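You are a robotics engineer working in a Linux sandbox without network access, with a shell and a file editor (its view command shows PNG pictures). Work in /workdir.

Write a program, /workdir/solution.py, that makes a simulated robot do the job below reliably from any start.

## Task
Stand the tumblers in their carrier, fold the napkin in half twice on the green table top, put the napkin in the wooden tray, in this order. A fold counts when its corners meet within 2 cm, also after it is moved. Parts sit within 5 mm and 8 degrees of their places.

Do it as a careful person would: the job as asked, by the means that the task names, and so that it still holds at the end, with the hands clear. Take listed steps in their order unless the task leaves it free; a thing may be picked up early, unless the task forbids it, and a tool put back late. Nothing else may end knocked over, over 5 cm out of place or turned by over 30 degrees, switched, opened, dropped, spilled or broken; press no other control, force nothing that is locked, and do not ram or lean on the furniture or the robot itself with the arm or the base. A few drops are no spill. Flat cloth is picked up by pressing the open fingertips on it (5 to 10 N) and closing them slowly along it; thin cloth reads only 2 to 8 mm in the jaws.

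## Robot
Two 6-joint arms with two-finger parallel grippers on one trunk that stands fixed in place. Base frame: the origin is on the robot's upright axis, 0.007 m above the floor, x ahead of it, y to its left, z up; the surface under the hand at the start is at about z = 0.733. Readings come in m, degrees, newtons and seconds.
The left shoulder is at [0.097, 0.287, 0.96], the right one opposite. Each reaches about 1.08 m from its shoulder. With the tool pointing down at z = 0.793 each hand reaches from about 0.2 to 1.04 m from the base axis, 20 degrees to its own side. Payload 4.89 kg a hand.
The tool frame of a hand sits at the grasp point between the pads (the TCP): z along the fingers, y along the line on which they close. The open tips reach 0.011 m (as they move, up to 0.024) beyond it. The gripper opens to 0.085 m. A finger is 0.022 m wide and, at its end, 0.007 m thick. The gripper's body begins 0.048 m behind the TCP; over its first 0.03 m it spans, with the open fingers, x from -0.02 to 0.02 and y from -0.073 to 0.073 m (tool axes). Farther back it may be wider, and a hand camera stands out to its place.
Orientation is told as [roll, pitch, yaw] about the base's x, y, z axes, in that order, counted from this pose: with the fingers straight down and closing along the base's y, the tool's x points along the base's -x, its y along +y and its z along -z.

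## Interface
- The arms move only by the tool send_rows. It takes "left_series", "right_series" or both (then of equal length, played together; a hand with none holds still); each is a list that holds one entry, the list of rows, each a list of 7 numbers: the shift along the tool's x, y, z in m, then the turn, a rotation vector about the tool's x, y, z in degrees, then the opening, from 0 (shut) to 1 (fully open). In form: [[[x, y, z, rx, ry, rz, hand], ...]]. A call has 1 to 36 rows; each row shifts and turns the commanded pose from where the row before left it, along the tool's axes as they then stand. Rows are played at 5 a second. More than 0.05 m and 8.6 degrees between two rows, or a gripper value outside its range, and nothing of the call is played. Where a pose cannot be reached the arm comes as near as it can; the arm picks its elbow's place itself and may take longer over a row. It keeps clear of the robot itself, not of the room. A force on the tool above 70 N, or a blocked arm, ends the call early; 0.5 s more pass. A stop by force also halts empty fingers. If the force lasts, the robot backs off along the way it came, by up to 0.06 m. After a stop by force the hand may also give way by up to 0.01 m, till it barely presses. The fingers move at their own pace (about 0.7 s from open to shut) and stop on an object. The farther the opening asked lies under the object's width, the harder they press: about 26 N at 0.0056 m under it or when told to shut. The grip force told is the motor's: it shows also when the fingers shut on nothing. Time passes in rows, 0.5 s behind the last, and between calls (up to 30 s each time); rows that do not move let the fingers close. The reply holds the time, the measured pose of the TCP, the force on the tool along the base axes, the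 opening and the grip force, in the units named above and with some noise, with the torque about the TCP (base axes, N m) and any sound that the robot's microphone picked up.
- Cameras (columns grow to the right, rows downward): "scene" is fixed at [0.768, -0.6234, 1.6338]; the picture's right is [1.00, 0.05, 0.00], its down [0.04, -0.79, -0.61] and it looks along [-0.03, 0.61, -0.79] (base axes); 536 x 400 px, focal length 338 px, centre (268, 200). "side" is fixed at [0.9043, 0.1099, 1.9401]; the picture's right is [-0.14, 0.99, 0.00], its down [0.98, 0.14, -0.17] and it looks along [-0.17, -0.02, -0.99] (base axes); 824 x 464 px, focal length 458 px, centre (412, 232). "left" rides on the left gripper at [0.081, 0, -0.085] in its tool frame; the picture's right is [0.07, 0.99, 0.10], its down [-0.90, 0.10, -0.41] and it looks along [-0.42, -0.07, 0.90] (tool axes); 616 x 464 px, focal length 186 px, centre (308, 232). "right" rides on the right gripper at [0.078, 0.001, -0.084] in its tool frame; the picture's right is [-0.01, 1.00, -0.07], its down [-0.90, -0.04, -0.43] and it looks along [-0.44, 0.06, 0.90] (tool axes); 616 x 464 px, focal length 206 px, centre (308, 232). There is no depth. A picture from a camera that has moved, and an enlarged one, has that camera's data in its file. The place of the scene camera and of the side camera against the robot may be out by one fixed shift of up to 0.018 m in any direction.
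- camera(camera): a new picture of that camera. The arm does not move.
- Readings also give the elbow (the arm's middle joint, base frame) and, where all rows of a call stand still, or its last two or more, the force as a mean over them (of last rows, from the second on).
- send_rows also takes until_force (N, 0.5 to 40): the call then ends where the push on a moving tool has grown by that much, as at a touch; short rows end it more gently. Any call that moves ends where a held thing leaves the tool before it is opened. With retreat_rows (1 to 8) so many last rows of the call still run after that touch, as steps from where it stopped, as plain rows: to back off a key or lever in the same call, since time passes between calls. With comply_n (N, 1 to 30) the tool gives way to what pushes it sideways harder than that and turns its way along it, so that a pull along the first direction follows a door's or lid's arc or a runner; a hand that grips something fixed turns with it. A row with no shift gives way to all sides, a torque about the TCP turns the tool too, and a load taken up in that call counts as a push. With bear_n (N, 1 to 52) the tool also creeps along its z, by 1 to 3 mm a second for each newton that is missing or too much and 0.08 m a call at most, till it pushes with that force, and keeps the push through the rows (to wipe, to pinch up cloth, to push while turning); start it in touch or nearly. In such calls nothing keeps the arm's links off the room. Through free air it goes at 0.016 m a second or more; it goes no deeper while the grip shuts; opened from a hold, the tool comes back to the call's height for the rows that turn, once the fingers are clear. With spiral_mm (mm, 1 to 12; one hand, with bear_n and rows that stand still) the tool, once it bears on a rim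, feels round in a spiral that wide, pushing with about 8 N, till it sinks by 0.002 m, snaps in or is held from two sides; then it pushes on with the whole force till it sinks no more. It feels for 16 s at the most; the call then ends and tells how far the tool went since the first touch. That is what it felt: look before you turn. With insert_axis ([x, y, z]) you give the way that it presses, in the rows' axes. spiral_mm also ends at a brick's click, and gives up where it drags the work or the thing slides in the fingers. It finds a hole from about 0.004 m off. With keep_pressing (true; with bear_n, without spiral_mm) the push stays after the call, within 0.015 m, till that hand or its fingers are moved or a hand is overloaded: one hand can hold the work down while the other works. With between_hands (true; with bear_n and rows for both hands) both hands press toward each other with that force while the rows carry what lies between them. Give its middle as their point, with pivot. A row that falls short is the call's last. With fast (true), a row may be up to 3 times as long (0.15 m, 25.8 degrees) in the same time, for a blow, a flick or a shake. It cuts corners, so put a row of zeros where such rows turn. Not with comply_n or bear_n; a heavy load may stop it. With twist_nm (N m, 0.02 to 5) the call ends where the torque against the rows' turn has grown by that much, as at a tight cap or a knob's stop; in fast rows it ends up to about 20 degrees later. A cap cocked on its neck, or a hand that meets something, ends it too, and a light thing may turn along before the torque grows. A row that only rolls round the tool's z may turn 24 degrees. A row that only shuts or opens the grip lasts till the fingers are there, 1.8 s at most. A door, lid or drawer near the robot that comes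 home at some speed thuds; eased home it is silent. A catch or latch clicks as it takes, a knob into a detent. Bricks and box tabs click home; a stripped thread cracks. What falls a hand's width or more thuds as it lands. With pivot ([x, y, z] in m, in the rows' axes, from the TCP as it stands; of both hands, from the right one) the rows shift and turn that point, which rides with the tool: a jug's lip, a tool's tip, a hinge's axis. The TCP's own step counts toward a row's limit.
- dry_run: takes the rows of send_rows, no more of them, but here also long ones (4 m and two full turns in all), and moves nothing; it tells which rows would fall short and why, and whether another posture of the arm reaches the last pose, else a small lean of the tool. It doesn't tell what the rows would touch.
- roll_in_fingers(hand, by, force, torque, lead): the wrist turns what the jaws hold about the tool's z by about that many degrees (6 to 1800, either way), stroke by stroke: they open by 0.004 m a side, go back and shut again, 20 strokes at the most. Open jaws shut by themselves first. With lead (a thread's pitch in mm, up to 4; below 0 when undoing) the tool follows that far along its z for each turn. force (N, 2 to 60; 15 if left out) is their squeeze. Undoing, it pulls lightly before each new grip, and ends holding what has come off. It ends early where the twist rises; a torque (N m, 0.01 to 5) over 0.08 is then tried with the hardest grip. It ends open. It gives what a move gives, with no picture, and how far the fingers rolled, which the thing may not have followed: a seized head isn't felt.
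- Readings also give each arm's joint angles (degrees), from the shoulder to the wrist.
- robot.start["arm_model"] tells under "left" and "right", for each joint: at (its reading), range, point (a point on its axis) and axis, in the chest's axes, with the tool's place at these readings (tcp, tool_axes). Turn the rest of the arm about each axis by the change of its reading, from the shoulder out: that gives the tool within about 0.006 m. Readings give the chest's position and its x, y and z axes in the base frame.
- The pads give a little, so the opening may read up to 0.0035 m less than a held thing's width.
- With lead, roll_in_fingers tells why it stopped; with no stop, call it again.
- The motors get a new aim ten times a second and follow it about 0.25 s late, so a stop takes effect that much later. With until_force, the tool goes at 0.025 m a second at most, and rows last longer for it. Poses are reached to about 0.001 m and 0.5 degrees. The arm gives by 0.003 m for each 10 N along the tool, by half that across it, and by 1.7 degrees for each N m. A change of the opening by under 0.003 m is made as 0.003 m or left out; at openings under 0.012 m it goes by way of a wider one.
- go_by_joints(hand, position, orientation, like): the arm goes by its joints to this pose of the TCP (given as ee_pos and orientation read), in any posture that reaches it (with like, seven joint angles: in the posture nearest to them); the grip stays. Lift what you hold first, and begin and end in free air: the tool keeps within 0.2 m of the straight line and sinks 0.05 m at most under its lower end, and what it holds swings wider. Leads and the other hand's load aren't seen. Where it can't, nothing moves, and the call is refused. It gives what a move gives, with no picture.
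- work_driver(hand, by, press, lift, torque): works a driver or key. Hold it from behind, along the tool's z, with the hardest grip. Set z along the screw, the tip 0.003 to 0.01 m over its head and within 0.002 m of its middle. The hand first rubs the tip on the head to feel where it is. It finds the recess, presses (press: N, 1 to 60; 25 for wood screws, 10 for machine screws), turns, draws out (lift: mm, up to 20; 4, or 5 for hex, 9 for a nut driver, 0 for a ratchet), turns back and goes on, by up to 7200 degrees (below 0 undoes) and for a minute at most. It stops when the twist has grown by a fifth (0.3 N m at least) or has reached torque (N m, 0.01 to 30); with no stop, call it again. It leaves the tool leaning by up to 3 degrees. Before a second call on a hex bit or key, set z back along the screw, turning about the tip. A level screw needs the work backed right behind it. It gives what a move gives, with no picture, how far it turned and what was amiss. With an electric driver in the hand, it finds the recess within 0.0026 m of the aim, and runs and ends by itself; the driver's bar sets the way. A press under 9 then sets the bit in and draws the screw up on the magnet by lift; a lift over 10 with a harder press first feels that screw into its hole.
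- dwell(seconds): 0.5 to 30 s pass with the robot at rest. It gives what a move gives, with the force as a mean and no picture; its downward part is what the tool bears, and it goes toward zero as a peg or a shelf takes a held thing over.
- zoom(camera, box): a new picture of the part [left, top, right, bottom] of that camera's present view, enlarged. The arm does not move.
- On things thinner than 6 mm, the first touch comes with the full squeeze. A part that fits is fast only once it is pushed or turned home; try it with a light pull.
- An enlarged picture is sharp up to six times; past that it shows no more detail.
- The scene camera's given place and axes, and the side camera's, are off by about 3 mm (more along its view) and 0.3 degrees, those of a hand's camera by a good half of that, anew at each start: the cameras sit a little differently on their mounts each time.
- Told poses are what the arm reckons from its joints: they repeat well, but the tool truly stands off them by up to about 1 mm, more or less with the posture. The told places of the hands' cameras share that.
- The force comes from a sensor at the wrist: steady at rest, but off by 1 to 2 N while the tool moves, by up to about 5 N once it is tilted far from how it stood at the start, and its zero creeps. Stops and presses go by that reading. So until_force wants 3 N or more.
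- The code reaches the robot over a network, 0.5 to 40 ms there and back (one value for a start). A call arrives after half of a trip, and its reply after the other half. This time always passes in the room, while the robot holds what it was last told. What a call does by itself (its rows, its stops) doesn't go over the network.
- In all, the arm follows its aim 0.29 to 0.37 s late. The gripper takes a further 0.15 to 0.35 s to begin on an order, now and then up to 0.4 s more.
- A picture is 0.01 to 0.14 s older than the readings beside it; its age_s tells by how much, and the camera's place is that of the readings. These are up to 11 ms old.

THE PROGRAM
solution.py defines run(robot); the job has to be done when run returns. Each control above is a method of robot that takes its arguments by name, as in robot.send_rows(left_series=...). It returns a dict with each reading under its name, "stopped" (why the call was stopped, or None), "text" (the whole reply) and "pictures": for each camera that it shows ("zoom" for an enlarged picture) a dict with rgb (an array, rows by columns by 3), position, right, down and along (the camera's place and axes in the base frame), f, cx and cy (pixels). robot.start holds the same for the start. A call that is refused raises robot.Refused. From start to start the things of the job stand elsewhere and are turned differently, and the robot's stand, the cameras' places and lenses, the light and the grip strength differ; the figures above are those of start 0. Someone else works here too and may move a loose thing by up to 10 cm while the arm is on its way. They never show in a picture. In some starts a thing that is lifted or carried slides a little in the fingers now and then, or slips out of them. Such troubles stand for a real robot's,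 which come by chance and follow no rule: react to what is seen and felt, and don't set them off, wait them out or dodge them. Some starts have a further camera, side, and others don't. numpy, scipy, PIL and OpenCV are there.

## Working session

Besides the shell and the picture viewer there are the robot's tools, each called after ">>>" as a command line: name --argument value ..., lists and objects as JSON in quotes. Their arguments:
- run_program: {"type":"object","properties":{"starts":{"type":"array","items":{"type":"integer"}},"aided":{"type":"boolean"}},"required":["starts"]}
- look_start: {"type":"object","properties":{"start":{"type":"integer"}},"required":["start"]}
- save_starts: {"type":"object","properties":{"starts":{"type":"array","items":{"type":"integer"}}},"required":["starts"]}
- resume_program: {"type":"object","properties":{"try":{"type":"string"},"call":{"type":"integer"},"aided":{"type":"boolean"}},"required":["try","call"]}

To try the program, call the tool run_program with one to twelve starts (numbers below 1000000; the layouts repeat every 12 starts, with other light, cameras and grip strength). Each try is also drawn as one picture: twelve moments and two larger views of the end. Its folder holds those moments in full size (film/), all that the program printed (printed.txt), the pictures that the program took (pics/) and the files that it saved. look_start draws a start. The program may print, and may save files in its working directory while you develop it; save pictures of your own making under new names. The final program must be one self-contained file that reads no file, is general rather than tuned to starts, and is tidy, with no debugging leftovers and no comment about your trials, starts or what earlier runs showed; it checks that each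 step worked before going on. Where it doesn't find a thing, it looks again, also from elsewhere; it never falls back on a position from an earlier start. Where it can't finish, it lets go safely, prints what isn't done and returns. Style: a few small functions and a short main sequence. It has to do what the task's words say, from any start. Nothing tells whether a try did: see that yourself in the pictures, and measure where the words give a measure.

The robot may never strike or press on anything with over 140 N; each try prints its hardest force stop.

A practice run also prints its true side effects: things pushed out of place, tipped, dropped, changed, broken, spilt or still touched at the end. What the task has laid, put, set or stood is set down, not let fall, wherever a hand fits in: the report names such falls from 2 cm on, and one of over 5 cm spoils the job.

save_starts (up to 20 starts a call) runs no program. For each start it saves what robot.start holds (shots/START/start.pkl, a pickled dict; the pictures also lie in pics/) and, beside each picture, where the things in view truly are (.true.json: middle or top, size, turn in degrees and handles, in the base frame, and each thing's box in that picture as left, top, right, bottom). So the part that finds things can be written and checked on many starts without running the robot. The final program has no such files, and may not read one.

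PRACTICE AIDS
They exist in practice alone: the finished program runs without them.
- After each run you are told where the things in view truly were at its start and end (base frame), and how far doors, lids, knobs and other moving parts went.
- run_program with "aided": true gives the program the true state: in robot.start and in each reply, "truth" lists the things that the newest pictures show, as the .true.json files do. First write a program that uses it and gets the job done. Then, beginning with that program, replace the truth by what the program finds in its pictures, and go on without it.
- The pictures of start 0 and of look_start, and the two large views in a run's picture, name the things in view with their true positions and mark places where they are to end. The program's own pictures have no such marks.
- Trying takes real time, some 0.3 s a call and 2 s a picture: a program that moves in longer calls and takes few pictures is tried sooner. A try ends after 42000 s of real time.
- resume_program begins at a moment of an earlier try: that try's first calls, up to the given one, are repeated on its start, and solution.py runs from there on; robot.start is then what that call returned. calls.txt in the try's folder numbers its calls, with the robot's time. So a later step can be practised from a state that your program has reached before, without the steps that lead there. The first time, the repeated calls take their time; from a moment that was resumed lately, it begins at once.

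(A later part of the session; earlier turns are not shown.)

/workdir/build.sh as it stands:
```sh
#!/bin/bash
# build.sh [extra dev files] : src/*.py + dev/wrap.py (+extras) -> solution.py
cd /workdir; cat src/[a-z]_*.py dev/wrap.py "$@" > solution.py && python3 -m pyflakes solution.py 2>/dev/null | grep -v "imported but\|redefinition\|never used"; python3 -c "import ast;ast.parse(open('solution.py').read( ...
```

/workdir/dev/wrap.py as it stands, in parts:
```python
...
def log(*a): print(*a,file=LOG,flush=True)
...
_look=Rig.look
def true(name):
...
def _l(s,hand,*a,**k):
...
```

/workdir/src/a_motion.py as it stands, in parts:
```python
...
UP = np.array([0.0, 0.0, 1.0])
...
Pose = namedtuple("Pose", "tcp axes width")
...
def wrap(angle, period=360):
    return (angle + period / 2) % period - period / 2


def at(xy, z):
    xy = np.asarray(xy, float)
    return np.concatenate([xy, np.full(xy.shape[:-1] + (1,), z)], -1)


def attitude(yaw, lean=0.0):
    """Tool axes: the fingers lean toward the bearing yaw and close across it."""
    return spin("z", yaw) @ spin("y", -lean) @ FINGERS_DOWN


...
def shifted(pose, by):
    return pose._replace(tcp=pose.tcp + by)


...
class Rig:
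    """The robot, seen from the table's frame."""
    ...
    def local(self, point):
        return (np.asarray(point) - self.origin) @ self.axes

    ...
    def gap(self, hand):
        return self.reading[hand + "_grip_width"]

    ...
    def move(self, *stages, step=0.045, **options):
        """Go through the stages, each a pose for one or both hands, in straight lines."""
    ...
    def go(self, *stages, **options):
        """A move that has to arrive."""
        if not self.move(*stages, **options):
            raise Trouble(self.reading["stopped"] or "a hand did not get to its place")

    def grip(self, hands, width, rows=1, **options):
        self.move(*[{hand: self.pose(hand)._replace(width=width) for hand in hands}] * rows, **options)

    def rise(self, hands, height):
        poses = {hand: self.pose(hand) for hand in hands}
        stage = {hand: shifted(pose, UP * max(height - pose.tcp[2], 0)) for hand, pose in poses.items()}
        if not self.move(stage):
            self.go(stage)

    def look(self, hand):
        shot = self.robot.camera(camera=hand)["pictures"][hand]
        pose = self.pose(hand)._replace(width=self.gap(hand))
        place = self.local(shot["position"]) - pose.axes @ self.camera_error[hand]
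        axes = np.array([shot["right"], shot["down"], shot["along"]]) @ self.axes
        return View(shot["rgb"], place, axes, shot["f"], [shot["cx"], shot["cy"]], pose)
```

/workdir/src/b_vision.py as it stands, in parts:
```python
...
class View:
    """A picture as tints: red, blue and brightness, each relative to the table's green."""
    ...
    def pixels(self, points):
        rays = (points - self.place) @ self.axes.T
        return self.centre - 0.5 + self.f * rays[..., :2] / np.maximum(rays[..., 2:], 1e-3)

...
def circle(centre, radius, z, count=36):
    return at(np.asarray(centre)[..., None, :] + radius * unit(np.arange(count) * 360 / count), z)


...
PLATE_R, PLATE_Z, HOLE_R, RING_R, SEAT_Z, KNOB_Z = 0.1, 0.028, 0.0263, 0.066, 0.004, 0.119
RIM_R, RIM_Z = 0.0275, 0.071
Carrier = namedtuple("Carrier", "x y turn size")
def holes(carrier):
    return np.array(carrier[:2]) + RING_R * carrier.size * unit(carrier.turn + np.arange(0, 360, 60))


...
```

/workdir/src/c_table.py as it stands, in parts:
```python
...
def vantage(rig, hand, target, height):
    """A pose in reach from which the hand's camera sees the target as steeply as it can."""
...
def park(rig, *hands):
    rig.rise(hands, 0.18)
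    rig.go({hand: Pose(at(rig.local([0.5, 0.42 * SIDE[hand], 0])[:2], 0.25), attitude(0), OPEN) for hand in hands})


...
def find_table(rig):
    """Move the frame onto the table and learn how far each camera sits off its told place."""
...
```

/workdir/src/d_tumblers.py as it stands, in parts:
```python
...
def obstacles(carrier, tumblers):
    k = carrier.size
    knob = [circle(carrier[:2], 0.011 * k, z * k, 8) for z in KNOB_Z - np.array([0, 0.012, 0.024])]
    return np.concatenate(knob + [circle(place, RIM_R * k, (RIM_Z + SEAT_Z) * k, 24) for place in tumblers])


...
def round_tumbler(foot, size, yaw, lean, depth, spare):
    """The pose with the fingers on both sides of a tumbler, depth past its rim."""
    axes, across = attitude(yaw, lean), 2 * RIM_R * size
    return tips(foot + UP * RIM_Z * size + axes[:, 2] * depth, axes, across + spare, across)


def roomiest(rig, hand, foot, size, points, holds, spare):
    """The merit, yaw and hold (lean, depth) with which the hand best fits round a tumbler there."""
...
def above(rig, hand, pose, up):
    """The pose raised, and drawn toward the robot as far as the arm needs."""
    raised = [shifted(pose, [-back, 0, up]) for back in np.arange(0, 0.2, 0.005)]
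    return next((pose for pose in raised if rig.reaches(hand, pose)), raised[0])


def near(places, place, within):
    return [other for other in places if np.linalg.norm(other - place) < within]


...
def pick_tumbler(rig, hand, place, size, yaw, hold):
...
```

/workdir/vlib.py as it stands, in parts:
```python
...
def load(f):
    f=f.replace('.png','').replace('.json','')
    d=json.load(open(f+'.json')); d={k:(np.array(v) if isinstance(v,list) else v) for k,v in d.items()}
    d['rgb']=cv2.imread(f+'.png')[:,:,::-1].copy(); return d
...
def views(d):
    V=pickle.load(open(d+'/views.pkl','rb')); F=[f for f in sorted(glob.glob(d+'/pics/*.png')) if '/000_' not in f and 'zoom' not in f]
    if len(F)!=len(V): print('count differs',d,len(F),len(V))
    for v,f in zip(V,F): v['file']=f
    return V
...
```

```bash
cd /workdir && cat src/e_napkin.py src/f_main.py dev/wrap.py vlib.py lg.sh
```

```text
# ---------------------------------------------------------------- the napkin

OVERHANG, STAND_OFF, INSET = 0.022, 0.004, 0.019
BITE = OVERHANG - STAND_OFF


def see_napkin(rig, near_y, height=0.45):
    return seek(rig, "right", find_napkin, [0.42 * height, near_y], height, "napkin")


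def slide(rig, presses, centre, *steps):
    """Press open fingers on the cloth and move it; each step is its centre's place and its turn."""
    def poses(place, turn, z):
        about = spin("z", turn)
        return {hand: tips(at(place, z) + about @ at(spot - centre, 0), attitude(yaw + turn), 0.076)
                for hand, (spot, yaw) in presses.items()}

    rig.go(poses(centre, 0, 0.14), poses(centre, 0, 0.03))
    free = rig.push(presses)
    rig.go(poses(centre, 0, 0.004), step=0.01)
    for _ in range(5):
        rig.grip(presses, 0.076, rows=3, bear_n=5)
        if min(rig.push(presses) - free) > 2.5:
            break
    z = np.mean([rig.pose(hand).tcp[2] for hand in presses]) - tip_reach(0.076)
    path, last = [], np.array([*centre, 0])
    for place, turn in steps:
        path += list(np.linspace(last, [*place, turn], 2 + int(abs(turn - last[2]) / 7))[1:])
        last = path[-1]
    rig.move(*[poses(point[:2], point[2], z) for point in path], step=0.015, bear_n=5)
    rig.rise(presses, 0.12)


def hem(spots, z, lean, width=0.0, splay=0.0):
    """Both hands side by side, each with one finger over and one under the cloth's edge."""
    return {hand: tips(at(spot, z), spin("y", -lean) @ spin("x", -side * splay) @ attitude(-90 * side), width, 0)
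            for (hand, side), spot in zip(SIDE.items(), spots)}


def take_overhang(rig, poses):
    """Shut the fingers on what stands out over the table's edge."""
    def opened(by):
        return {hand: shifted(pose, by)._replace(width=0.043) for hand, pose in poses.items()}

    rig.go(opened([-0.05, 0, 0.14]), opened([-0.05, 0, 0]))
    rig.go(opened([0, 0, 0]), step=0.015)
    rig.grip(poses, 0.02)
    rig.grip(poses, 0, rows=2)
    rig.go({hand: shifted(pose, UP * 0.02) for hand, pose in poses.items()})
    NOTE("gaps", [rig.gap(hand) for hand in poses])


def let_go(rig, hands, heading=0):
    """Open a little and draw the lower finger out from under the cloth."""
    rig.grip(hands, 0.01, rows=2)
    rig.move({hand: shifted(rig.pose(hand), at(-0.045 * unit(heading), 0.01)) for hand in hands}, step=0.008)
    rig.rise(hands, 0.12)


def fold(rig, lane, length, width):
    """Lift the overhanging edge, draw the far edge up onto the table and lay the one on the other."""
    splay = 15 if width < 0.25 else 0
    across = np.array([[0, width / 2 - INSET], [0, INSET - width / 2]])
    hang, half = length - BITE, length / 2 - BITE

    def held(x, z, lean=30):
        return hem(across + [x, lane], z, lean, 0, splay)

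    take_overhang(rig, held(-STAND_OFF, 0.002, 65))
    rig.go(held(0.03, 0.09, 45), held(0.06, 0.25), held(0.02, hang + 0.03), held(-0.06, hang + 0.03),
           held(-0.06, hang - 0.07), step=0.025)
    SNAP("hang", lane)
    crease = 0.03 + length / 2
    rig.go(held(crease + 0.057, half), step=0.02)
    SNAP("half", lane)
    rig.go(held(crease, half - 0.005), held(crease - 0.4 * half, 0.85 * half, 22), step=0.015)
    goals = []
    for (hand, side), offset in zip(SIDE.items(), across):
        cloth = find_napkin(rig.look(hand), grid(offset + [0.063, lane], [0.06, 0.08], 0.002))
        if cloth is None:
            raise Trouble("the napkin's lower half is not to be seen")
        goals.append(corner(cloth, 0, [-1, side]) + [BITE, -side * INSET])
    NOTE("goals", goals)
    goals = np.array(goals)
    goals[:, 1] = across[:, 1] + goals[:, 1].mean()
    start = across + [crease, lane]
    rig.go(*[hem(start + (goals - start) * np.sin(t), 0.013 + (half - 0.018) * np.cos(t) ** 1.3, 25 + 30 * np.sin(t), 0, splay)
             for t in np.linspace(0.6, 1.57, 6)], step=0.015)
    let_go(rig, SIDE)
    park(rig, "left")


def first_fold(rig, lane):
    cloth = see_napkin(rig, lane, 0.55)
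    shape = frame_round(cloth)
    left, right = (corner(cloth, shape.turn, [-1, side]) for side in (1, -1))
    middle, width, turn = (left + right) / 2, np.linalg.norm(left - right), bearing(left - right) - 90
    presses = {hand: (middle + 0.05 * unit(turn) + side * (width / 2 - 0.07) * unit(turn + 90), turn) for hand, side in SIDE.items()}
    slide(rig, presses, middle, ([-OVERHANG, lane], -turn))
    NOTE("seen", [corner(find_napkin(rig.look(hand)), 0, [-1, side]) for hand, side in SIDE.items()])
    fold(rig, lane, shape.sides[0] - 0.005, width - 0.003)


def second_fold(rig, lane):
    strip = frame_round(see_napkin(rig, lane, 0.35))
    NOTE("strip", strip)
    length, turn = strip.sides[1], 90 - strip.turn
    middle = [length / 2 + 0.015, lane]
    slide(rig, {"right": (strip.centre, strip.turn)}, strip.centre, (middle, 0), (middle, turn))
    cloth = see_napkin(rig, lane)
    strip = frame_round(cloth)
    left, right = (corner(cloth, strip.turn, [-1, side]) for side in (1, -1))
    NOTE("strip", strip, left, right)
    middle, width = (left + right) / 2, np.linalg.norm(left - right)
    slide(rig, {"right": (middle + 0.055 * unit(strip.turn), strip.turn)}, middle, ([-OVERHANG, lane], -strip.turn))
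    cloth = find_napkin(rig.look("right"))
    NOTE("seen", [corner(cloth, 0, [-1, side]) for hand, side in SIDE.items()])
    fold(rig, lane, strip.sides[0] - 0.005, width - 0.003)


def lay_in_tray(rig, lane):
    hand = "right"
    tray = seek(rig, hand, find_tray, [0.25, lane - 0.35], 0.45, "tray")
    cloth = see_napkin(rig, lane, 0.35)
    square = frame_round(cloth)
    NOTE("square", square, tray)
    tip = corner(cloth, square.turn, [-1, -1]) - square.centre
    half, bite = np.linalg.norm(tip), 0.033
    slide(rig, {hand: (square.centre, 45)}, square.centre, ([half + 0.01, lane], wrap(180 - bearing(tip))),
          ([half - bite - STAND_OFF, lane], wrap(180 - bearing(tip))))
    NOTE("seen", corner(find_napkin(rig.look("right")), 45, [-1, 1]))
    heading = wrap(tray.turn + 45 - 20, 90) + 20

    def held(spot, z, lean, heading=heading):
        return {hand: tips(at(spot, z), spin("z", heading) @ spin("y", -lean) @ attitude(-90), 0)}

    def along(distance):
        return tray.centre + distance * unit(heading)

    hang = 2 * half - bite
    take_overhang(rig, held([-STAND_OFF, lane], 0.003, 65, 0))
    rig.go(held([0.04, lane], 0.1, 70, 0), held([0.12, lane], hang + 0.05, 80, 0), held(along(half + 0.02), hang + 0.04, 80), step=0.02)
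    SNAP("hang", lane - 0.2)
    rig.go(held(along(half + 0.02), hang, 80), held(along(half - 0.06), hang - 0.035, 80),
           held(along(bite - half + 0.015), 0.06, 60), held(along(bite - half), 0.018, 45), step=0.015)
    let_go(rig, [hand], heading)
    cloth = seek(rig, hand, find_napkin, tray.centre, 0.35, "napkin")
    NOTE("end", frame_round(cloth))


def NOTE(*a): pass
def SNAP(*a): pass


def run(robot):
    rig = Rig(robot)
    find_table(rig)
    NOTE("table", rig.origin, bearing(rig.axes[:, 0]), rig.camera_error)
    park(rig, "right")
    for _ in range(12):
        try:
            if stand_tumbler(rig):
                break
        except Trouble as trouble:
            NOTE("TROUBLE", trouble)
            rig.grip(["left"], 0.075)
            rig.rise(["left"], 0.18)
    park(rig, "left")
    lane = frame_round(see_napkin(rig, -0.1, 0.55)).centre[1]
    first_fold(rig, lane)
    second_fold(rig, lane)
    lay_in_tray(rig, lane)
    park(rig, "right")


# ======================= dev wrapper =======================
import pickle, time, traceback, sys
np.set_printoptions(precision=4,suppress=True,linewidth=220)
LOG=open('log.txt','w')
def log(*a): print(*a,file=LOG,flush=True)
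class Spy:
    def __init__(s,r): s.r=r; s.start=r.start; s.Refused=r.Refused; s.truth=r.start.get('truth'); s.n=0
    def __getattr__(s,name):
        f=getattr(s.r,name)
        def g(**kw):
            t=time.time(); rep=f(**kw); s.n+=1
            if rep.get('truth'): s.truth=rep['truth']
            who='/'.join([x.name for x in traceback.extract_stack()[:-1] if x.name not in ('move','go','run','<module>','<listcomp>','<dictcomp>','<lambda>','attempt') and 'solution' in x.filename][-3:])
            if name=='send_rows':
                extra=[l for l in rep['text'].split('\n') if not l.startswith(('time','left_','right_','chest')) and 'joints allow' not in l]
                hs=[h for h in SIDE if h+'_series' in kw]
                log('#%d t%.1f r%.1f'%(s.n,rep['time'],time.time()-t),who,{k:v for k,v in kw.items() if 'series' not in k} or '',*['%s %s F%s w%.4f'%(h[0],RIG[0].local(rep[h+'_ee_pos']),rep[h+'_force'],rep[h+'_grip_width']) for h in hs],('STOP '+str(rep['stopped'])) if rep['stopped'] else '',extra or '')
            return rep
        return g
RIG=[]; VIEWS=[]
_init=Rig.__init__
def _i(s,robot): _init(s,robot); RIG[:]=[s]
Rig.__init__=_i
_look=Rig.look
def true(name):
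    rig=RIG[0]; out=[]
    for t in rig.robot.truth or []:
        if t['name']==name:
            t=dict(t)
            for k in ('centre','top','own_corners'):
                if k in t: t[k]=rig.local(t[k])
            if 'yaw' in t: t['yaw']-=bearing(rig.axes[:,0])
            out.append(t)
    return out
def _l(s,hand,*a,**k):
    v=_look(s,hand,*a,**k); n=s.robot.n
    who=[x.name for x in traceback.extract_stack()[:-1] if x.name[0] not in '<_' and 'solution' in x.filename][-2:]
    VIEWS.append(dict(n=n,hand=hand,who=who,place=v.place,axes=v.axes,f=v.f,centre=v.centre,origin=s.origin.copy(),frame=s.axes.copy(),pose=tuple(s.pose(hand)),gap=s.gap(hand),
        truth={k:true(k) for k in ('napkin','steel tea tumbler','tumbler carrier','wooden tray','green table top')}))
    pickle.dump(VIEWS,open('views.pkl','wb'))
    nap=true('napkin')
    log('#%d LOOK'%n,hand,*who,('NAP '+str((nap[0]['own_corners']*1000).round().astype(int).tolist())) if nap else '')
    return v
Rig.look=_l
def NOTE(*a): log('NOTE',*[str(x).replace('np.float64','').replace('array','') for x in a])
SNAPS=True
def SNAP(tag,y,x=0.12,rad=0.3):
    rig=RIG[0]; r=rig.robot
    if not (SNAPS and r.truth): return
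    cam='scene' if tag in('hang','half') or 'side' not in r.start['pictures'] else 'side'
    c=r.start['pictures'][cam]; d=rig.origin+rig.axes@[x,y,0.06]-c['position']; z=d@c['along']
    u=c['cx']+c['f']*(d@c['right'])/z; v=c['cy']+c['f']*(d@c['down'])/z; q=c['f']*rad/z; H,W=c['rgb'].shape[:2]
    rep=r.zoom(camera=cam,box=[int(max(0,u-q)),int(max(0,v-q*.75)),int(min(W,u+q)),int(min(H,v+q*.75))])
    cv2.imwrite('d%03d_%s.jpg'%(r.n,tag),rep['pictures']['zoom']['rgb'][:,:,::-1]); nap=true('napkin')
    log('#%d SNAP'%r.n,tag,('NAP '+str((nap[0]['own_corners']*1000).round().astype(int).tolist())) if nap else '')
_run=run
def run(robot):
    try: _run(Spy(robot))
    except Exception as e:
        log(traceback.format_exc()); print('ERR',repr(e))
import numpy as np, cv2, json, glob, pickle
np.set_printoptions(precision=4,suppress=True,linewidth=200)
def load(f):
    f=f.replace('.png','').replace('.json','')
    d=json.load(open(f+'.json')); d={k:(np.array(v) if isinstance(v,list) else v) for k,v in d.items()}
    d['rgb']=cv2.imread(f+'.png')[:,:,::-1].copy(); return d
def proj(pic,P):
    d=np.asarray(P,float)-pic['position']; z=d@pic['along']
    return np.stack([pic['cx']+pic['f']*(d@pic['right'])/z-0.5,pic['cy']+pic['f']*(d@pic['down'])/z-0.5],-1)
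def rect(pic,c,z,half,res):
    n=int(2*half/res); a=(np.arange(n)-n/2+.5)*res
    X,Y=np.meshgrid(c[0]+a,c[1]+a,indexing='ij')
    uv=proj(pic,np.stack([X,Y,np.full_like(X,z)],-1)).astype(np.float32)
    return cv2.remap(pic['rgb'],uv[...,0],uv[...,1],cv2.INTER_CUBIC)
def truth(s):
    out={}
    for f in sorted(glob.glob('shots/%d/pics/*.true.json'%s)):
        for t in json.load(open(f))['things']:
            k=(t['name'],tuple(t.get('centre',t.get('top'))))
            out[k]=t
    return list(out.values())
def named(T,n): return [t for t in T if t['name']==n]
def views(d):
    V=pickle.load(open(d+'/views.pkl','rb')); F=[f for f in sorted(glob.glob(d+'/pics/*.png')) if '/000_' not in f and 'zoom' not in f]
    if len(F)!=len(V): print('count differs',d,len(F),len(V))
    for v,f in zip(V,F): v['file']=f
    return V
def rgb(v): return cv2.imread(v['file'])[:,:,::-1].copy()
def code(*parts):
    import types; m=types.ModuleType('sol'); exec(compile(''.join(open(f).read() for f in sorted(glob.glob('/workdir/src/[a-z]_*.py'))),'sol','exec'),m.__dict__); return m
def mk(S,v): return S.View(rgb(v),v['place'],v['axes'],v['f'],v['centre'],S.Pose(*v['pose'][:2],v['gap']))
def shotview(S,s,h):
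    d=pickle.load(open('/workdir/shots/%d/start.pkl'%s,'rb')); T=truth(s); tb=named(T,'green table top')[0]
    class R: start=d; camera=staticmethod(lambda camera:d)
    rig=S.Rig(R); rig.axes=S.spin('z',tb['yaw']+90); rig.origin=tb['top']-rig.axes[:,0]*0.36
    return rig,rig.look(h),T,d['pictures'][h]['rgb']
#!/bin/bash
# lg.sh RUNDIR FROM_PATTERN [width]: compact log from the first line matching the pattern
sed -n "/$2/,\$p" runs/$1/log.txt | grep -v '^  \|^Traceback' | sed 's/  */ /g; s/\[ /[/g; s/, /,/g; s/0\.\([0-9][0-9][0-9]\)[0-9]\( \|\]\)/.\1\2/g; s/STOP stopped in row [0-9]* ([a-z ]*): the force on the tool changed.*/TOUCH/; s/ r[0-9.]* / /' | cut -c1-${3:-170}
```

```bash
cd /workdir && ls runs | tail -30; ls runs/013*147*/ runs/013*147*/pics; nproc; cat runs/013*147*/log.txt | cut -c1-220 | sed -n 18,60p
```

```text
007_start84
008_start0
009_start0
009_start24
009_start36
009_start48
009_start60
009_start84
010_start144
010_start145
010_start146
010_start147
010_start148
010_start149
010_start150
010_start151
010_start152
010_start153
010_start154
010_start155
011_start144
011_start147
011_start149
011_start152
012_start144
012_start147
013_start144
013_start147
013_start149
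013_start152
runs/013_start147/:
calls.txt
d155_hang.jpg
d157_half.jpg
d188_hang.jpg
d190_half.jpg
d216_hang.jpg
film
film.png
log.txt
pics
printed.txt
solution.py
views.pkl

runs/013_start147/pics:
000_left.json
000_left.png
000_right.json
000_right.png
000_scene.json
000_scene.png
000_side.json
000_side.png
002_left.json
002_left.png
003_right.json
003_right.png
004_right.json
004_right.png
011_left.json
011_left.png
012_right.json
012_right.png
015_left.json
015_left.png
016_right.json
016_right.png
018_left.json
018_left.png
019_right.json
019_right.png
024_left.json
024_left.png
027_left.json
027_left.png
034_left.json
034_left.png
043_left.json
043_left.png
045_left.json
045_left.png
053_left.json
053_left.png
062_left.json
062_left.png
065_left.json
065_left.png
072_left.json
072_left.png
081_left.json
081_left.png
083_left.json
083_left.png
086_left.json
086_left.png
090_left.json
090_left.png
092_left.json
092_left.png
095_left.json
095_left.png
099_left.json
099_left.png
102_left.json
102_left.png
104_left.json
104_left.png
108_left.json
108_left.png
111_left.json
111_left.png
113_left.json
113_left.png
117_left.json
117_left.png
120_left.json
120_left.png
122_left.json
122_left.png
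126_left.json
126_left.png
129_left.json
129_left.png
131_left.json
131_left.png
135_left.json
135_left.png
138_left.json
138_left.png
140_left.json
140_left.png
144_left.json
144_left.png
146_left.json
146_left.png
149_left.json
149_left.png
153_left.json
153_left.png
155_left.json
155_left.png
158_left.json
158_left.png
165_right.json
165_right.png
167_right.json
167_right.png
174_left.json
174_left.png
175_right.json
175_right.png
183_zoom.json
183_zoom.png
186_zoom.json
186_zoom.png
188_left.json
188_left.png
189_right.json
189_right.png
198_right.json
198_right.png
206_right.json
206_right.png
212_right.json
212_right.png
220_zoom.json
220_zoom.png
223_zoom.json
223_zoom.png
225_left.json
225_left.png
226_right.json
226_right.png
235_right.json
235_right.png
237_right.json
237_right.png
244_right.json
244_right.png
252_zoom.json
252_zoom.png
258_right.json
258_right.png
2
#17 t22.3 r0.6 park/rise  r [ 0.0161 -0.4103  0.1875] F[0.3, 0.1, 0.5] w0.0851  
#18 t25.3 r1.9 park  r [-0.0737 -0.4194  0.2496] F[0.4, 0.0, -0.1] w0.0851  
#19 t28.2 r2.1 stand_tumbler/seek  l [0.2532 0.3216 0.4098] F[-0.7, 0.3, 0.3] w0.0851  
#20 LOOK left stand_tumbler seek NAP [[60, 184, 0], [77, -174, 3], [334, 45, 2], [417, 183, 0]]
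#21 t30.9 r1.7 stand_tumbler/pick_tumbler  l [0.1735 0.3395 0.1168] F[-1.2, -0.4, 0.9] w0.0713  
#22 LOOK left stand_tumbler pick_tumbler NAP [[60, 184, 0], [77, -174, 3], [334, 45, 2], [417, 183, 0]]
#23 t31.7 r0.6 stand_tumbler/pick_tumbler  l [0.1722 0.3399 0.098 ] F[-0.9, -0.3, 0.9] w0.0713  
#24 t33.9 r1.4 stand_tumbler/pick_tumbler {'until_force': 6} l [0.1726 0.3399 0.0592] F[-0.5, 0.6, 0.9] w0.0713  
#25 t35.5 r1.4 stand_tumbler/pick_tumbler/grip  l [0.1726 0.3399 0.0593] F[-0.6, 0.4, 1.2] w0.0508  
#26 t37.0 r1.5 stand_tumbler/pick_tumbler  l [0.1722 0.3389 0.2087] F[-0.6, -0.1, -0.5] w0.0508  
#27 t38.8 r2.0 stand_tumbler/seat_tumbler/seek  l [0.3748 0.3236 0.2403] F[0.4, -0.3, -0.2] w0.0508  
#28 LOOK left seat_tumbler seek NAP [[60, 184, 0], [77, -174, 3], [334, 45, 2], [417, 183, 0]]
#29 t41.0 r2.4 stand_tumbler/seat_tumbler  l [0.3921 0.327  0.1626] F[-1.3, -0.2, 0.7] w0.0508  
#30 t42.2 r1.3 stand_tumbler/seat_tumbler  l [0.3921 0.3267 0.1178] F[-0.8, -0.3, 0.1] w0.0508  
#31 t45.5 r3.6 stand_tumbler/seat_tumbler {'until_force': 5} l [0.3926 0.3274 0.0629] F[-0.5, 0.2, 0.8] w0.0508 STOP stopped in row 13 (left hand): the force on the tool changed by as much as was asked; the commanded pos
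#32 t47.0 r1.0 stand_tumbler/seat_tumbler/grip  l [0.3926 0.3275 0.0629] F[-0.5, 0.4, 0.4] w0.0584  
#33 t48.6 r1.0 stand_tumbler/seat_tumbler  l [0.3925 0.3273 0.1524] F[-0.4, 0.0, -0.2] w0.0584  
#34 t50.6 r1.3 stand_tumbler/seek  l [0.2533 0.322  0.4096] F[-0.2, -0.2, 0.0] w0.0851  
#35 LOOK left stand_tumbler seek NAP [[60, 184, 0], [77, -174, 3], [334, 45, 2], [417, 183, 0]]
#36 t53.3 r1.6 stand_tumbler/pick_tumbler  l [0.157  0.2503 0.1168] F[-0.5, -0.1, 0.6] w0.0713  
#37 LOOK left stand_tumbler pick_tumbler NAP [[60, 184, 0], [77, -174, 3], [334, 45, 2], [417, 183, 0]]
#38 t54.1 r0.5 stand_tumbler/pick_tumbler  l [0.156  0.247  0.0981] F[-1.0, 0.1, 0.4] w0.0713  
#39 t56.3 r1.5 stand_tumbler/pick_tumbler {'until_force': 6} l [0.1552 0.2467 0.0583] F[-0.7, 0.3, 0.6] w0.0713  
#40 t57.9 r1.4 stand_tumbler/pick_tumbler/grip  l [0.1552 0.2467 0.0585] F[-1.1, 0.2, 1.1] w0.0520  
#41 t59.3 r1.6 stand_tumbler/pick_tumbler  l [0.1543 0.2479 0.2089] F[-0.1, -0.1, -0.4] w0.0520  
#42 t61.1 r2.0 stand_tumbler/seat_tumbler/seek  l [0.374  0.3246 0.2407] F[-1.0, -0.3, 0.2] w0.0520  
#43 LOOK left seat_tumbler seek NAP [[60, 184, 0], [77, -174, 3], [334, 45, 2], [417, 183, 0]]
#44 t64.3 r3.3 stand_tumbler/seat_tumbler  l [0.3615 0.2736 0.1619] F[-0.6, 0.4, -0.2] w0.0520  
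#45 t65.5 r1.3 stand_tumbler/seat_tumbler  l [0.3621 0.2736 0.1168] F[-1.0, 0.3, -0.1] w0.0520  
#46 t68.7 r3.7 stand_tumbler/seat_tumbler {'until_force': 5} l [0.3618 0.273  0.0624] F[-0.8, 0.0, 0.7] w0.0520 STOP stopped in row 12 (left hand): the force on the tool changed by as much as was asked; the commanded pos
#47 t69.9 r0.9 stand_tumbler/seat_tumbler/grip  l [0.3618 0.273  0.0624] F[-0.8, 0.1, 0.4] w0.0584  
#48 t71.5 r1.3 stand_tumbler/seat_tumbler  l [0.3618 0.2731 0.1519] F[-0.7, 0.3, 0.3] w0.0584  
#49 t74.3 r2.1 stand_tumbler/seek  l [0.2529 0.3228 0.4086] F[-0.6, 0.1, -0.2] w0.0851  
#50 LOOK left stand_tumbler seek NAP [[60, 184, 0], [77, -174, 3], [334, 45, 2], [417, 183, 0]]
#51 t77.4 r2.1 stand_tumbler/pick_tumbler  l [0.258  0.5625 0.1173] F[-0.6, 0.4, 0.1] w0.0713  
#52 LOOK left stand_tumbler pick_tumbler NAP [[60, 184, 0], [77, -174, 3], [334, 45, 2], [417, 183, 0]]
#53 t78.2 r0.6 stand_tumbler/pick_tumbler  l [0.2568 0.565  0.0982] F[-0.8, -0.3, 0.5] w0.0713  
#54 t80.4 r1.4 stand_tumbler/pick_tumbler {'until_force': 6} l [0.2569 0.5652 0.058 ] F[-0.7, -0.2, 0.8] w0.0713  
#55 t82.0 r1.4 stand_tumbler/pick_tumbler/grip  l [0.257  0.5652 0.0581] F[-0.6, -0.1, 1.2] w0.0508  
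#56 t83.7 r1.8 stand_tumbler/pick_tumbler  l [0.2567 0.5645 0.2084] F[-0.1, -0.2, 0.0] w0.0373 STOP stopped in row 4 (left hand): the held thing left the tool; the commanded pose is now the measured one ['heard: thud', '
#57 t85.7 r2.1 stand_tumbler/seat_tumbler/seek  l [0.3749 0.3238 0.24  ] F[-1.0, 0.4, -0.1] w0.0851  
#58 LOOK left seat_tumbler seek NAP [[60, 184, 0], [77, -174, 3], [334, 45, 2], [417, 183, 0]]
#59 t88.6 r2.0 stand_tumbler/seat_tumbler  l [0.3603 0.3817 0.1625] F[-0.1, 0.1, 0.7] w0.0851  
```

View /workdir/start0/pics/000_side.png

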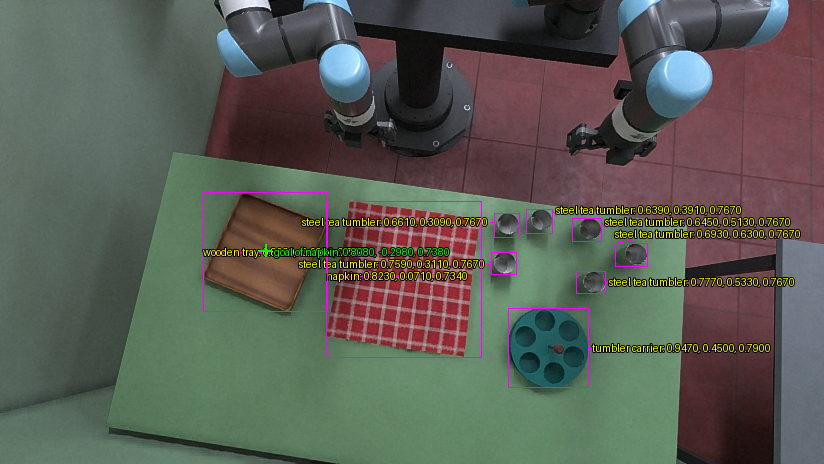

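```bash
cd /workdir && cat runs/013_start147/printed.txt | head; python3 -c "
from vlib import *
for s in (147,152):
    V=views('runs/013_start%d'%s)
    v=[v for v in V if v['who'][0]=='stand_tumbler'][-1]
    print(v['file'])
    for t in v['truth']['steel tea tumbler']+v['truth']['tumbler carrier']: print(t)
"; python3 -c "
import pickle
d=pickle.load(open('shots/0/start.pkl','rb'))
import pprint; pprint.pprint(d['arm_model']['left'],width=200)
"
```

```text
runs/013_start147/pics/158_left.png
{'name': 'steel tea tumbler', 'centre': array([0.0913, 0.2932, 0.0336]), 'size': [0.053, 0.051, 0.068], 'yaw': np.float64(32.16385638111956), 'tilt': 0, 'foot_top_z': [0.736, 0.804]}
{'name': 'steel tea tumbler', 'centre': array([0.133 , 0.4106, 0.0336]), 'size': [0.053, 0.051, 0.068], 'yaw': np.float64(-177.83614361888044), 'tilt': 0, 'foot_top_z': [0.736, 0.804]}
{'name': 'steel tea tumbler', 'centre': array([0.0562, 0.4298, 0.0336]), 'size': [0.053, 0.051, 0.068], 'yaw': np.float64(-35.83614361888044), 'tilt': 0, 'foot_top_z': [0.736, 0.804]}
{'name': 'steel tea tumbler', 'centre': array([0.363 , 0.2743, 0.0376]), 'size': [0.053, 0.051, 0.068], 'yaw': np.float64(-41.83614361888044), 'tilt': 0, 'foot_top_z': [0.74, 0.808]}
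{'name': 'steel tea tumbler', 'centre': array([0.3928, 0.3258, 0.0376]), 'size': [0.053, 0.051, 0.068], 'yaw': np.float64(-119.83614361888044), 'tilt': 0, 'foot_top_z': [0.74, 0.808]}
{'name': 'steel tea tumbler', 'centre': array([0.3917, 0.5299, 0.0236]), 'size': [0.053, 0.051, 0.068], 'yaw': np.float64(-108.83614361888044), 'tilt': 86, 'foot_top_z': [0.724, 0.796]}
{'name': 'tumbler carrier', 'centre': array([0.3298, 0.3267, 0.0556]), 'size': [0.188, 0.188, 0.112], 'yaw': np.float64(-178.83614361888044), 'tilt': 0, 'foot_top_z': [0.736, 0.848]}
runs/013_start152/pics/151_left.png
{'name': 'steel tea tumbler', 'centre': array([0.0725, 0.3005, 0.0331]), 'size': [0.053, 0.052, 0.068], 'yaw': np.float64(-17.47401170709766), 'tilt': 0, 'foot_top_z': [0.736, 0.805]}
{'name': 'steel tea tumbler', 'centre': array([0.169 , 0.4826, 0.0331]), 'size': [0.053, 0.052, 0.068], 'yaw': np.float64(-139.47401170709765), 'tilt': 0, 'foot_top_z': [0.736, 0.805]}
{'name': 'steel tea tumbler', 'centre': array([0.042 , 0.4233, 0.0331]), 'size': [0.053, 0.052, 0.068], 'yaw': np.float64(76.52598829290234), 'tilt': 0, 'foot_top_z': [0.736, 0.805]}
{'name': 'steel tea tumbler', 'centre': array([0.3302, 0.2874, 0.0531]), 'size': [0.053, 0.052, 0.068], 'yaw': np.float64(-62.47401170709766), 'tilt': 86, 'foot_top_z': [0.751, 0.829]}
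{'name': 'steel tea tumbler', 'centre': array([ 0.4603, -0.0247,  0.0231]), 'size': [0.053, 0.052, 0.068], 'yaw': np.float64(-127.47401170709766), 'tilt': 86, 'foot_top_z': [0.721, 0.799]}
{'name': 'steel tea tumbler', 'centre': array([0.3851, 0.3734, 0.0371]), 'size': [0.053, 0.052, 0.068], 'yaw': np.float64(-129.47401170709765), 'tilt': 0, 'foot_top_z': [0.74, 0.808]}
{'name': 'tumbler carrier', 'centre': array([0.3272, 0.3508, 0.0561]), 'size': [0.189, 0.189, 0.113], 'yaw': np.float64(81.52598829290234), 'tilt': 0, 'foot_top_z': [0.736, 0.849]}
{'at': [-15.55, -1.22, 0.0, 101.59, 100.36, 90.0, -15.55],
 'axis': [[0.0, 0.0, -1.0], [-0.268, 0.9634, 0.0], [0.0, 0.0, 0.0], [-0.268, 0.9634, 0.0], [0.268, -0.9634, 0.0], [0.9634, 0.268, -0.0003], [0.0003, 0.0001, 1.0]],
 'point': [[0.06, 0.42, 0.0], [0.097, 0.287, 0.0], [0.097, 0.287, 0.0], [0.0532, 0.4108, 0.4249], [0.4247, 0.5142, 0.3543], [0.4587, 0.3918, 0.3543], [0.555, 0.4186, 0.2543]],
 'range': [[-170.0, 170.0], [-95.0, 112.0], [0.0, 0.0], [2.0, 164.0], [-66.0, 273.0], [-170.0, 170.0], [-175.0, 175.0]],
 'slides': [False, False, False, False, False, False, False],
 'tcp': [0.555, 0.4186, 0.1122],
 'tool_axes': [[-1.0, 0.0001, 0.0003], [0.0001, 1.0, -0.0001], [-0.0003, -0.0001, -1.0]]}
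```

```bash
cd /workdir && cp -r src src_013 && python3 - <<'EOF'
import re
p='src/a_motion.py'; s=open(p).read()
old=s[s.index('    def look(self, hand):'):]
new='''    def view(self, hand, shot):
        pose = self.pose(hand)._replace(width=self.gap(hand))
        place = self.local(shot["position"]) - pose.axes @ self.camera_error[hand]
        axes = np.array([shot["right"], shot["down"], shot["along"]]) @ self.axes
        return View(shot["rgb"], place, axes, shot["f"], [shot["cx"], shot["cy"]], pose)

    def look(self, hand):
        return self.view(hand, self.robot.camera(camera=hand)["pictures"][hand])

    def look_closely(self, hand, points):
        """An enlarged picture that takes in these points."""
        whole = self.look(hand)
        seen = whole.pixels(points).clip(0, whole.tint.shape[1::-1])
        box = [int(edge) for edge in (*seen.min(0), *seen.max(0))]
        return self.view(hand, self.robot.zoom(camera=hand, box=box)["pictures"]["zoom"])


'''
s=s.replace(old,new); open(p,'w').write(s)

p='dev/wrap.py'; s=open(p).read()
s=s.replace("_look=Rig.look","_look=Rig.view").replace("Rig.look=_l","Rig.view=_l")
s=s.replace("def _l(s,hand,*a,**k):\n    v=_look(s,hand,*a,**k); n=s.robot.n","def _l(s,hand,shot):\n    v=_look(s,hand,shot); n=s.robot.n; cv2.imwrite('v%03d.png'%n,shot['rgb'][:,:,::-1])")
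s=s.replace("if x.name[0] not in '<_' and 'solution' in x.filename][-2:]","if x.name[0] not in '<_' and x.name!='look' and 'solution' in x.filename][-3:]")
s=s.replace("VIEWS.append(dict(n=n,","VIEWS.append(dict(n=n,tag=TAG[0],zoom=shot['f']>s.robot.start['pictures'][hand]['f']*1.05,")
s=s.replace("RIG=[]; VIEWS=[]","RIG=[]; VIEWS=[]; TAG=['']")
s=s.replace("if nap else '')\n    return v","if nap and 'tumbler' not in str(who) else '')\n    return v")
open(p,'w').write(s)

p='vlib.py'; s=open(p).read()
s=s.replace("    V=pickle.load(open(d+'/views.pkl','rb')); F=","    V=pickle.load(open(d+'/views.pkl','rb'))\n    if 'zoom' in V[0]: return [dict(v,file=d+'/v%03d.png'%v['n']) for v in V]\n    F=")
open(p,'w').write(s)
EOF
cat > dev/t2.py <<'EOF'

# ---- experiment: let tumblers fall on the way, and picture them
def _run(robot):
    rig=Rig(robot); hand='left'; find_table(rig); park(rig,'right')
    rng=np.random.default_rng(int(robot.start['left_ee_pos'][0]*1e4)+int(robot.start['pictures']['left']['f']*10))
    def pictures():
        TAG[0]='survey'; rig.go({hand:vantage(rig,hand,[0.22,0.36],0.5)}); return rig.look_closely(hand,circle([0.22,0.36],0.36,0.03))
    def close(seen):
        for t in true('steel tea tumbler'):
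            if t['tilt']>5 and t['centre'][2]>0 and not near(seen,t['centre'][:2],0.01):
                seen.append(t['centre'][:2]); log('FALLEN',t)
                for d in ([0,0],[-0.02,0.11]):
                    TAG[0]='fallen'; rig.move({hand:vantage(rig,hand,t['centre'][:2]+d,0.3)}); rig.look_closely(hand,circle(t['centre'][:2],0.1,0.03))
    seen=[]; drops=0
    for it in range(8):
        view=pictures(); n=len(seen); close(seen)
        if len(seen)>n: view=pictures()
        c=true('tumbler carrier')[0]; carrier=Carrier(*c['centre'][:2],c['yaw'],c['size'][0]/0.2)
        T=true('steel tea tumbler'); tumblers=[t['centre'][:2] for t in T]
        free=[h for h in holes(carrier) if not near(tumblers,h,0.06 ) ]
        free=[h for h in holes(carrier) if not near([t['centre'][:2] for t in T if t['tilt']>5],h,0.07) and not near(tumblers,h,0.03)]
        loose=[i for i,t in enumerate(T) if t['tilt']<5 and np.linalg.norm(t['centre'][:2]-carrier[:2])>0.1 and t['centre'][2]>0]
        if not free or not loose: break
        k,hole=carrier.size,max(free,key=lambda h:h[0])
        holds=[(lean,depth) for lean in range(-30,31,5) for depth in (0.018,0.028)]
        _,hy,hold=roomiest(rig,hand,at(hole,SEAT_Z),k,obstacles(carrier,tumblers),holds,0.007)
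        ch=[]
        for i in loose:
            m,y,_=roomiest(rig,hand,at(tumblers[i],0),k,obstacles(carrier,tumblers[:i]+tumblers[i+1:]),[hold],0.02); ch.append((m-0.01*np.linalg.norm(tumblers[i]-hole),i,y))
        _,i,yaw=max(ch)
        try:
            TAG[0]='pick'; pick_tumbler(rig,hand,tumblers[i],k,yaw,hold)
        except Trouble as e:
            log('TROUBLE',e); rig.grip([hand],0.075); rig.rise([hand],0.2); continue
        if not rig.holds(hand): log('NATURAL SLIP'); continue
        pose=round_tumbler(at(hole,SEAT_Z*k),k,hy,*hold,0)._replace(width=rig.width[hand])
        top=above(rig,hand,pose,0.14); a=rig.pose(hand)
        mid=above(rig,hand,Pose((a.tcp+top.tcp)/2,attitude((yaw+hy)/2,hold[0]),a.width),0)
        mode=rng.choice(['none','top','way','hover'],p=[0.4,0.25,0.25,0.1]) if it>0 else 'none'; log('MODE',mode)
        if mode=='top': rig.grip([hand],0.08,rows=6); continue
        if mode=='way': rig.move({hand:mid._replace(width=0.08)},{hand:top._replace(width=0.08)},step=0.03); continue
        rig.move({hand:mid},{hand:top})
        if not rig.holds(hand): log('NATURAL SLIP'); continue
        TAG[0]='hover'; rig.look(hand); VIEWS[-1]['hole']=hole
        rig.move({hand:shifted(pose,UP*0.1)})
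        TAG[0]='hover2'; rig.look(hand); VIEWS[-1]['hole']=hole
        if mode=='hover': rig.grip([hand],0.08,rows=6); continue
        rig.move({hand:shifted(pose,UP*0.055)},step=0.02)
        rig.move({hand:shifted(pose,UP*-0.005)},step=0.005,until_force=5)
        if not rig.holds(hand): log('NATURAL SLIP')
        rig.grip([hand],2*RIM_R*k+0.007,rows=2); rig.move({hand:shifted(rig.pose(hand),UP*0.09)},step=0.02)
EOF
./build.sh dev/t2.py
```

```text
(no output)
```

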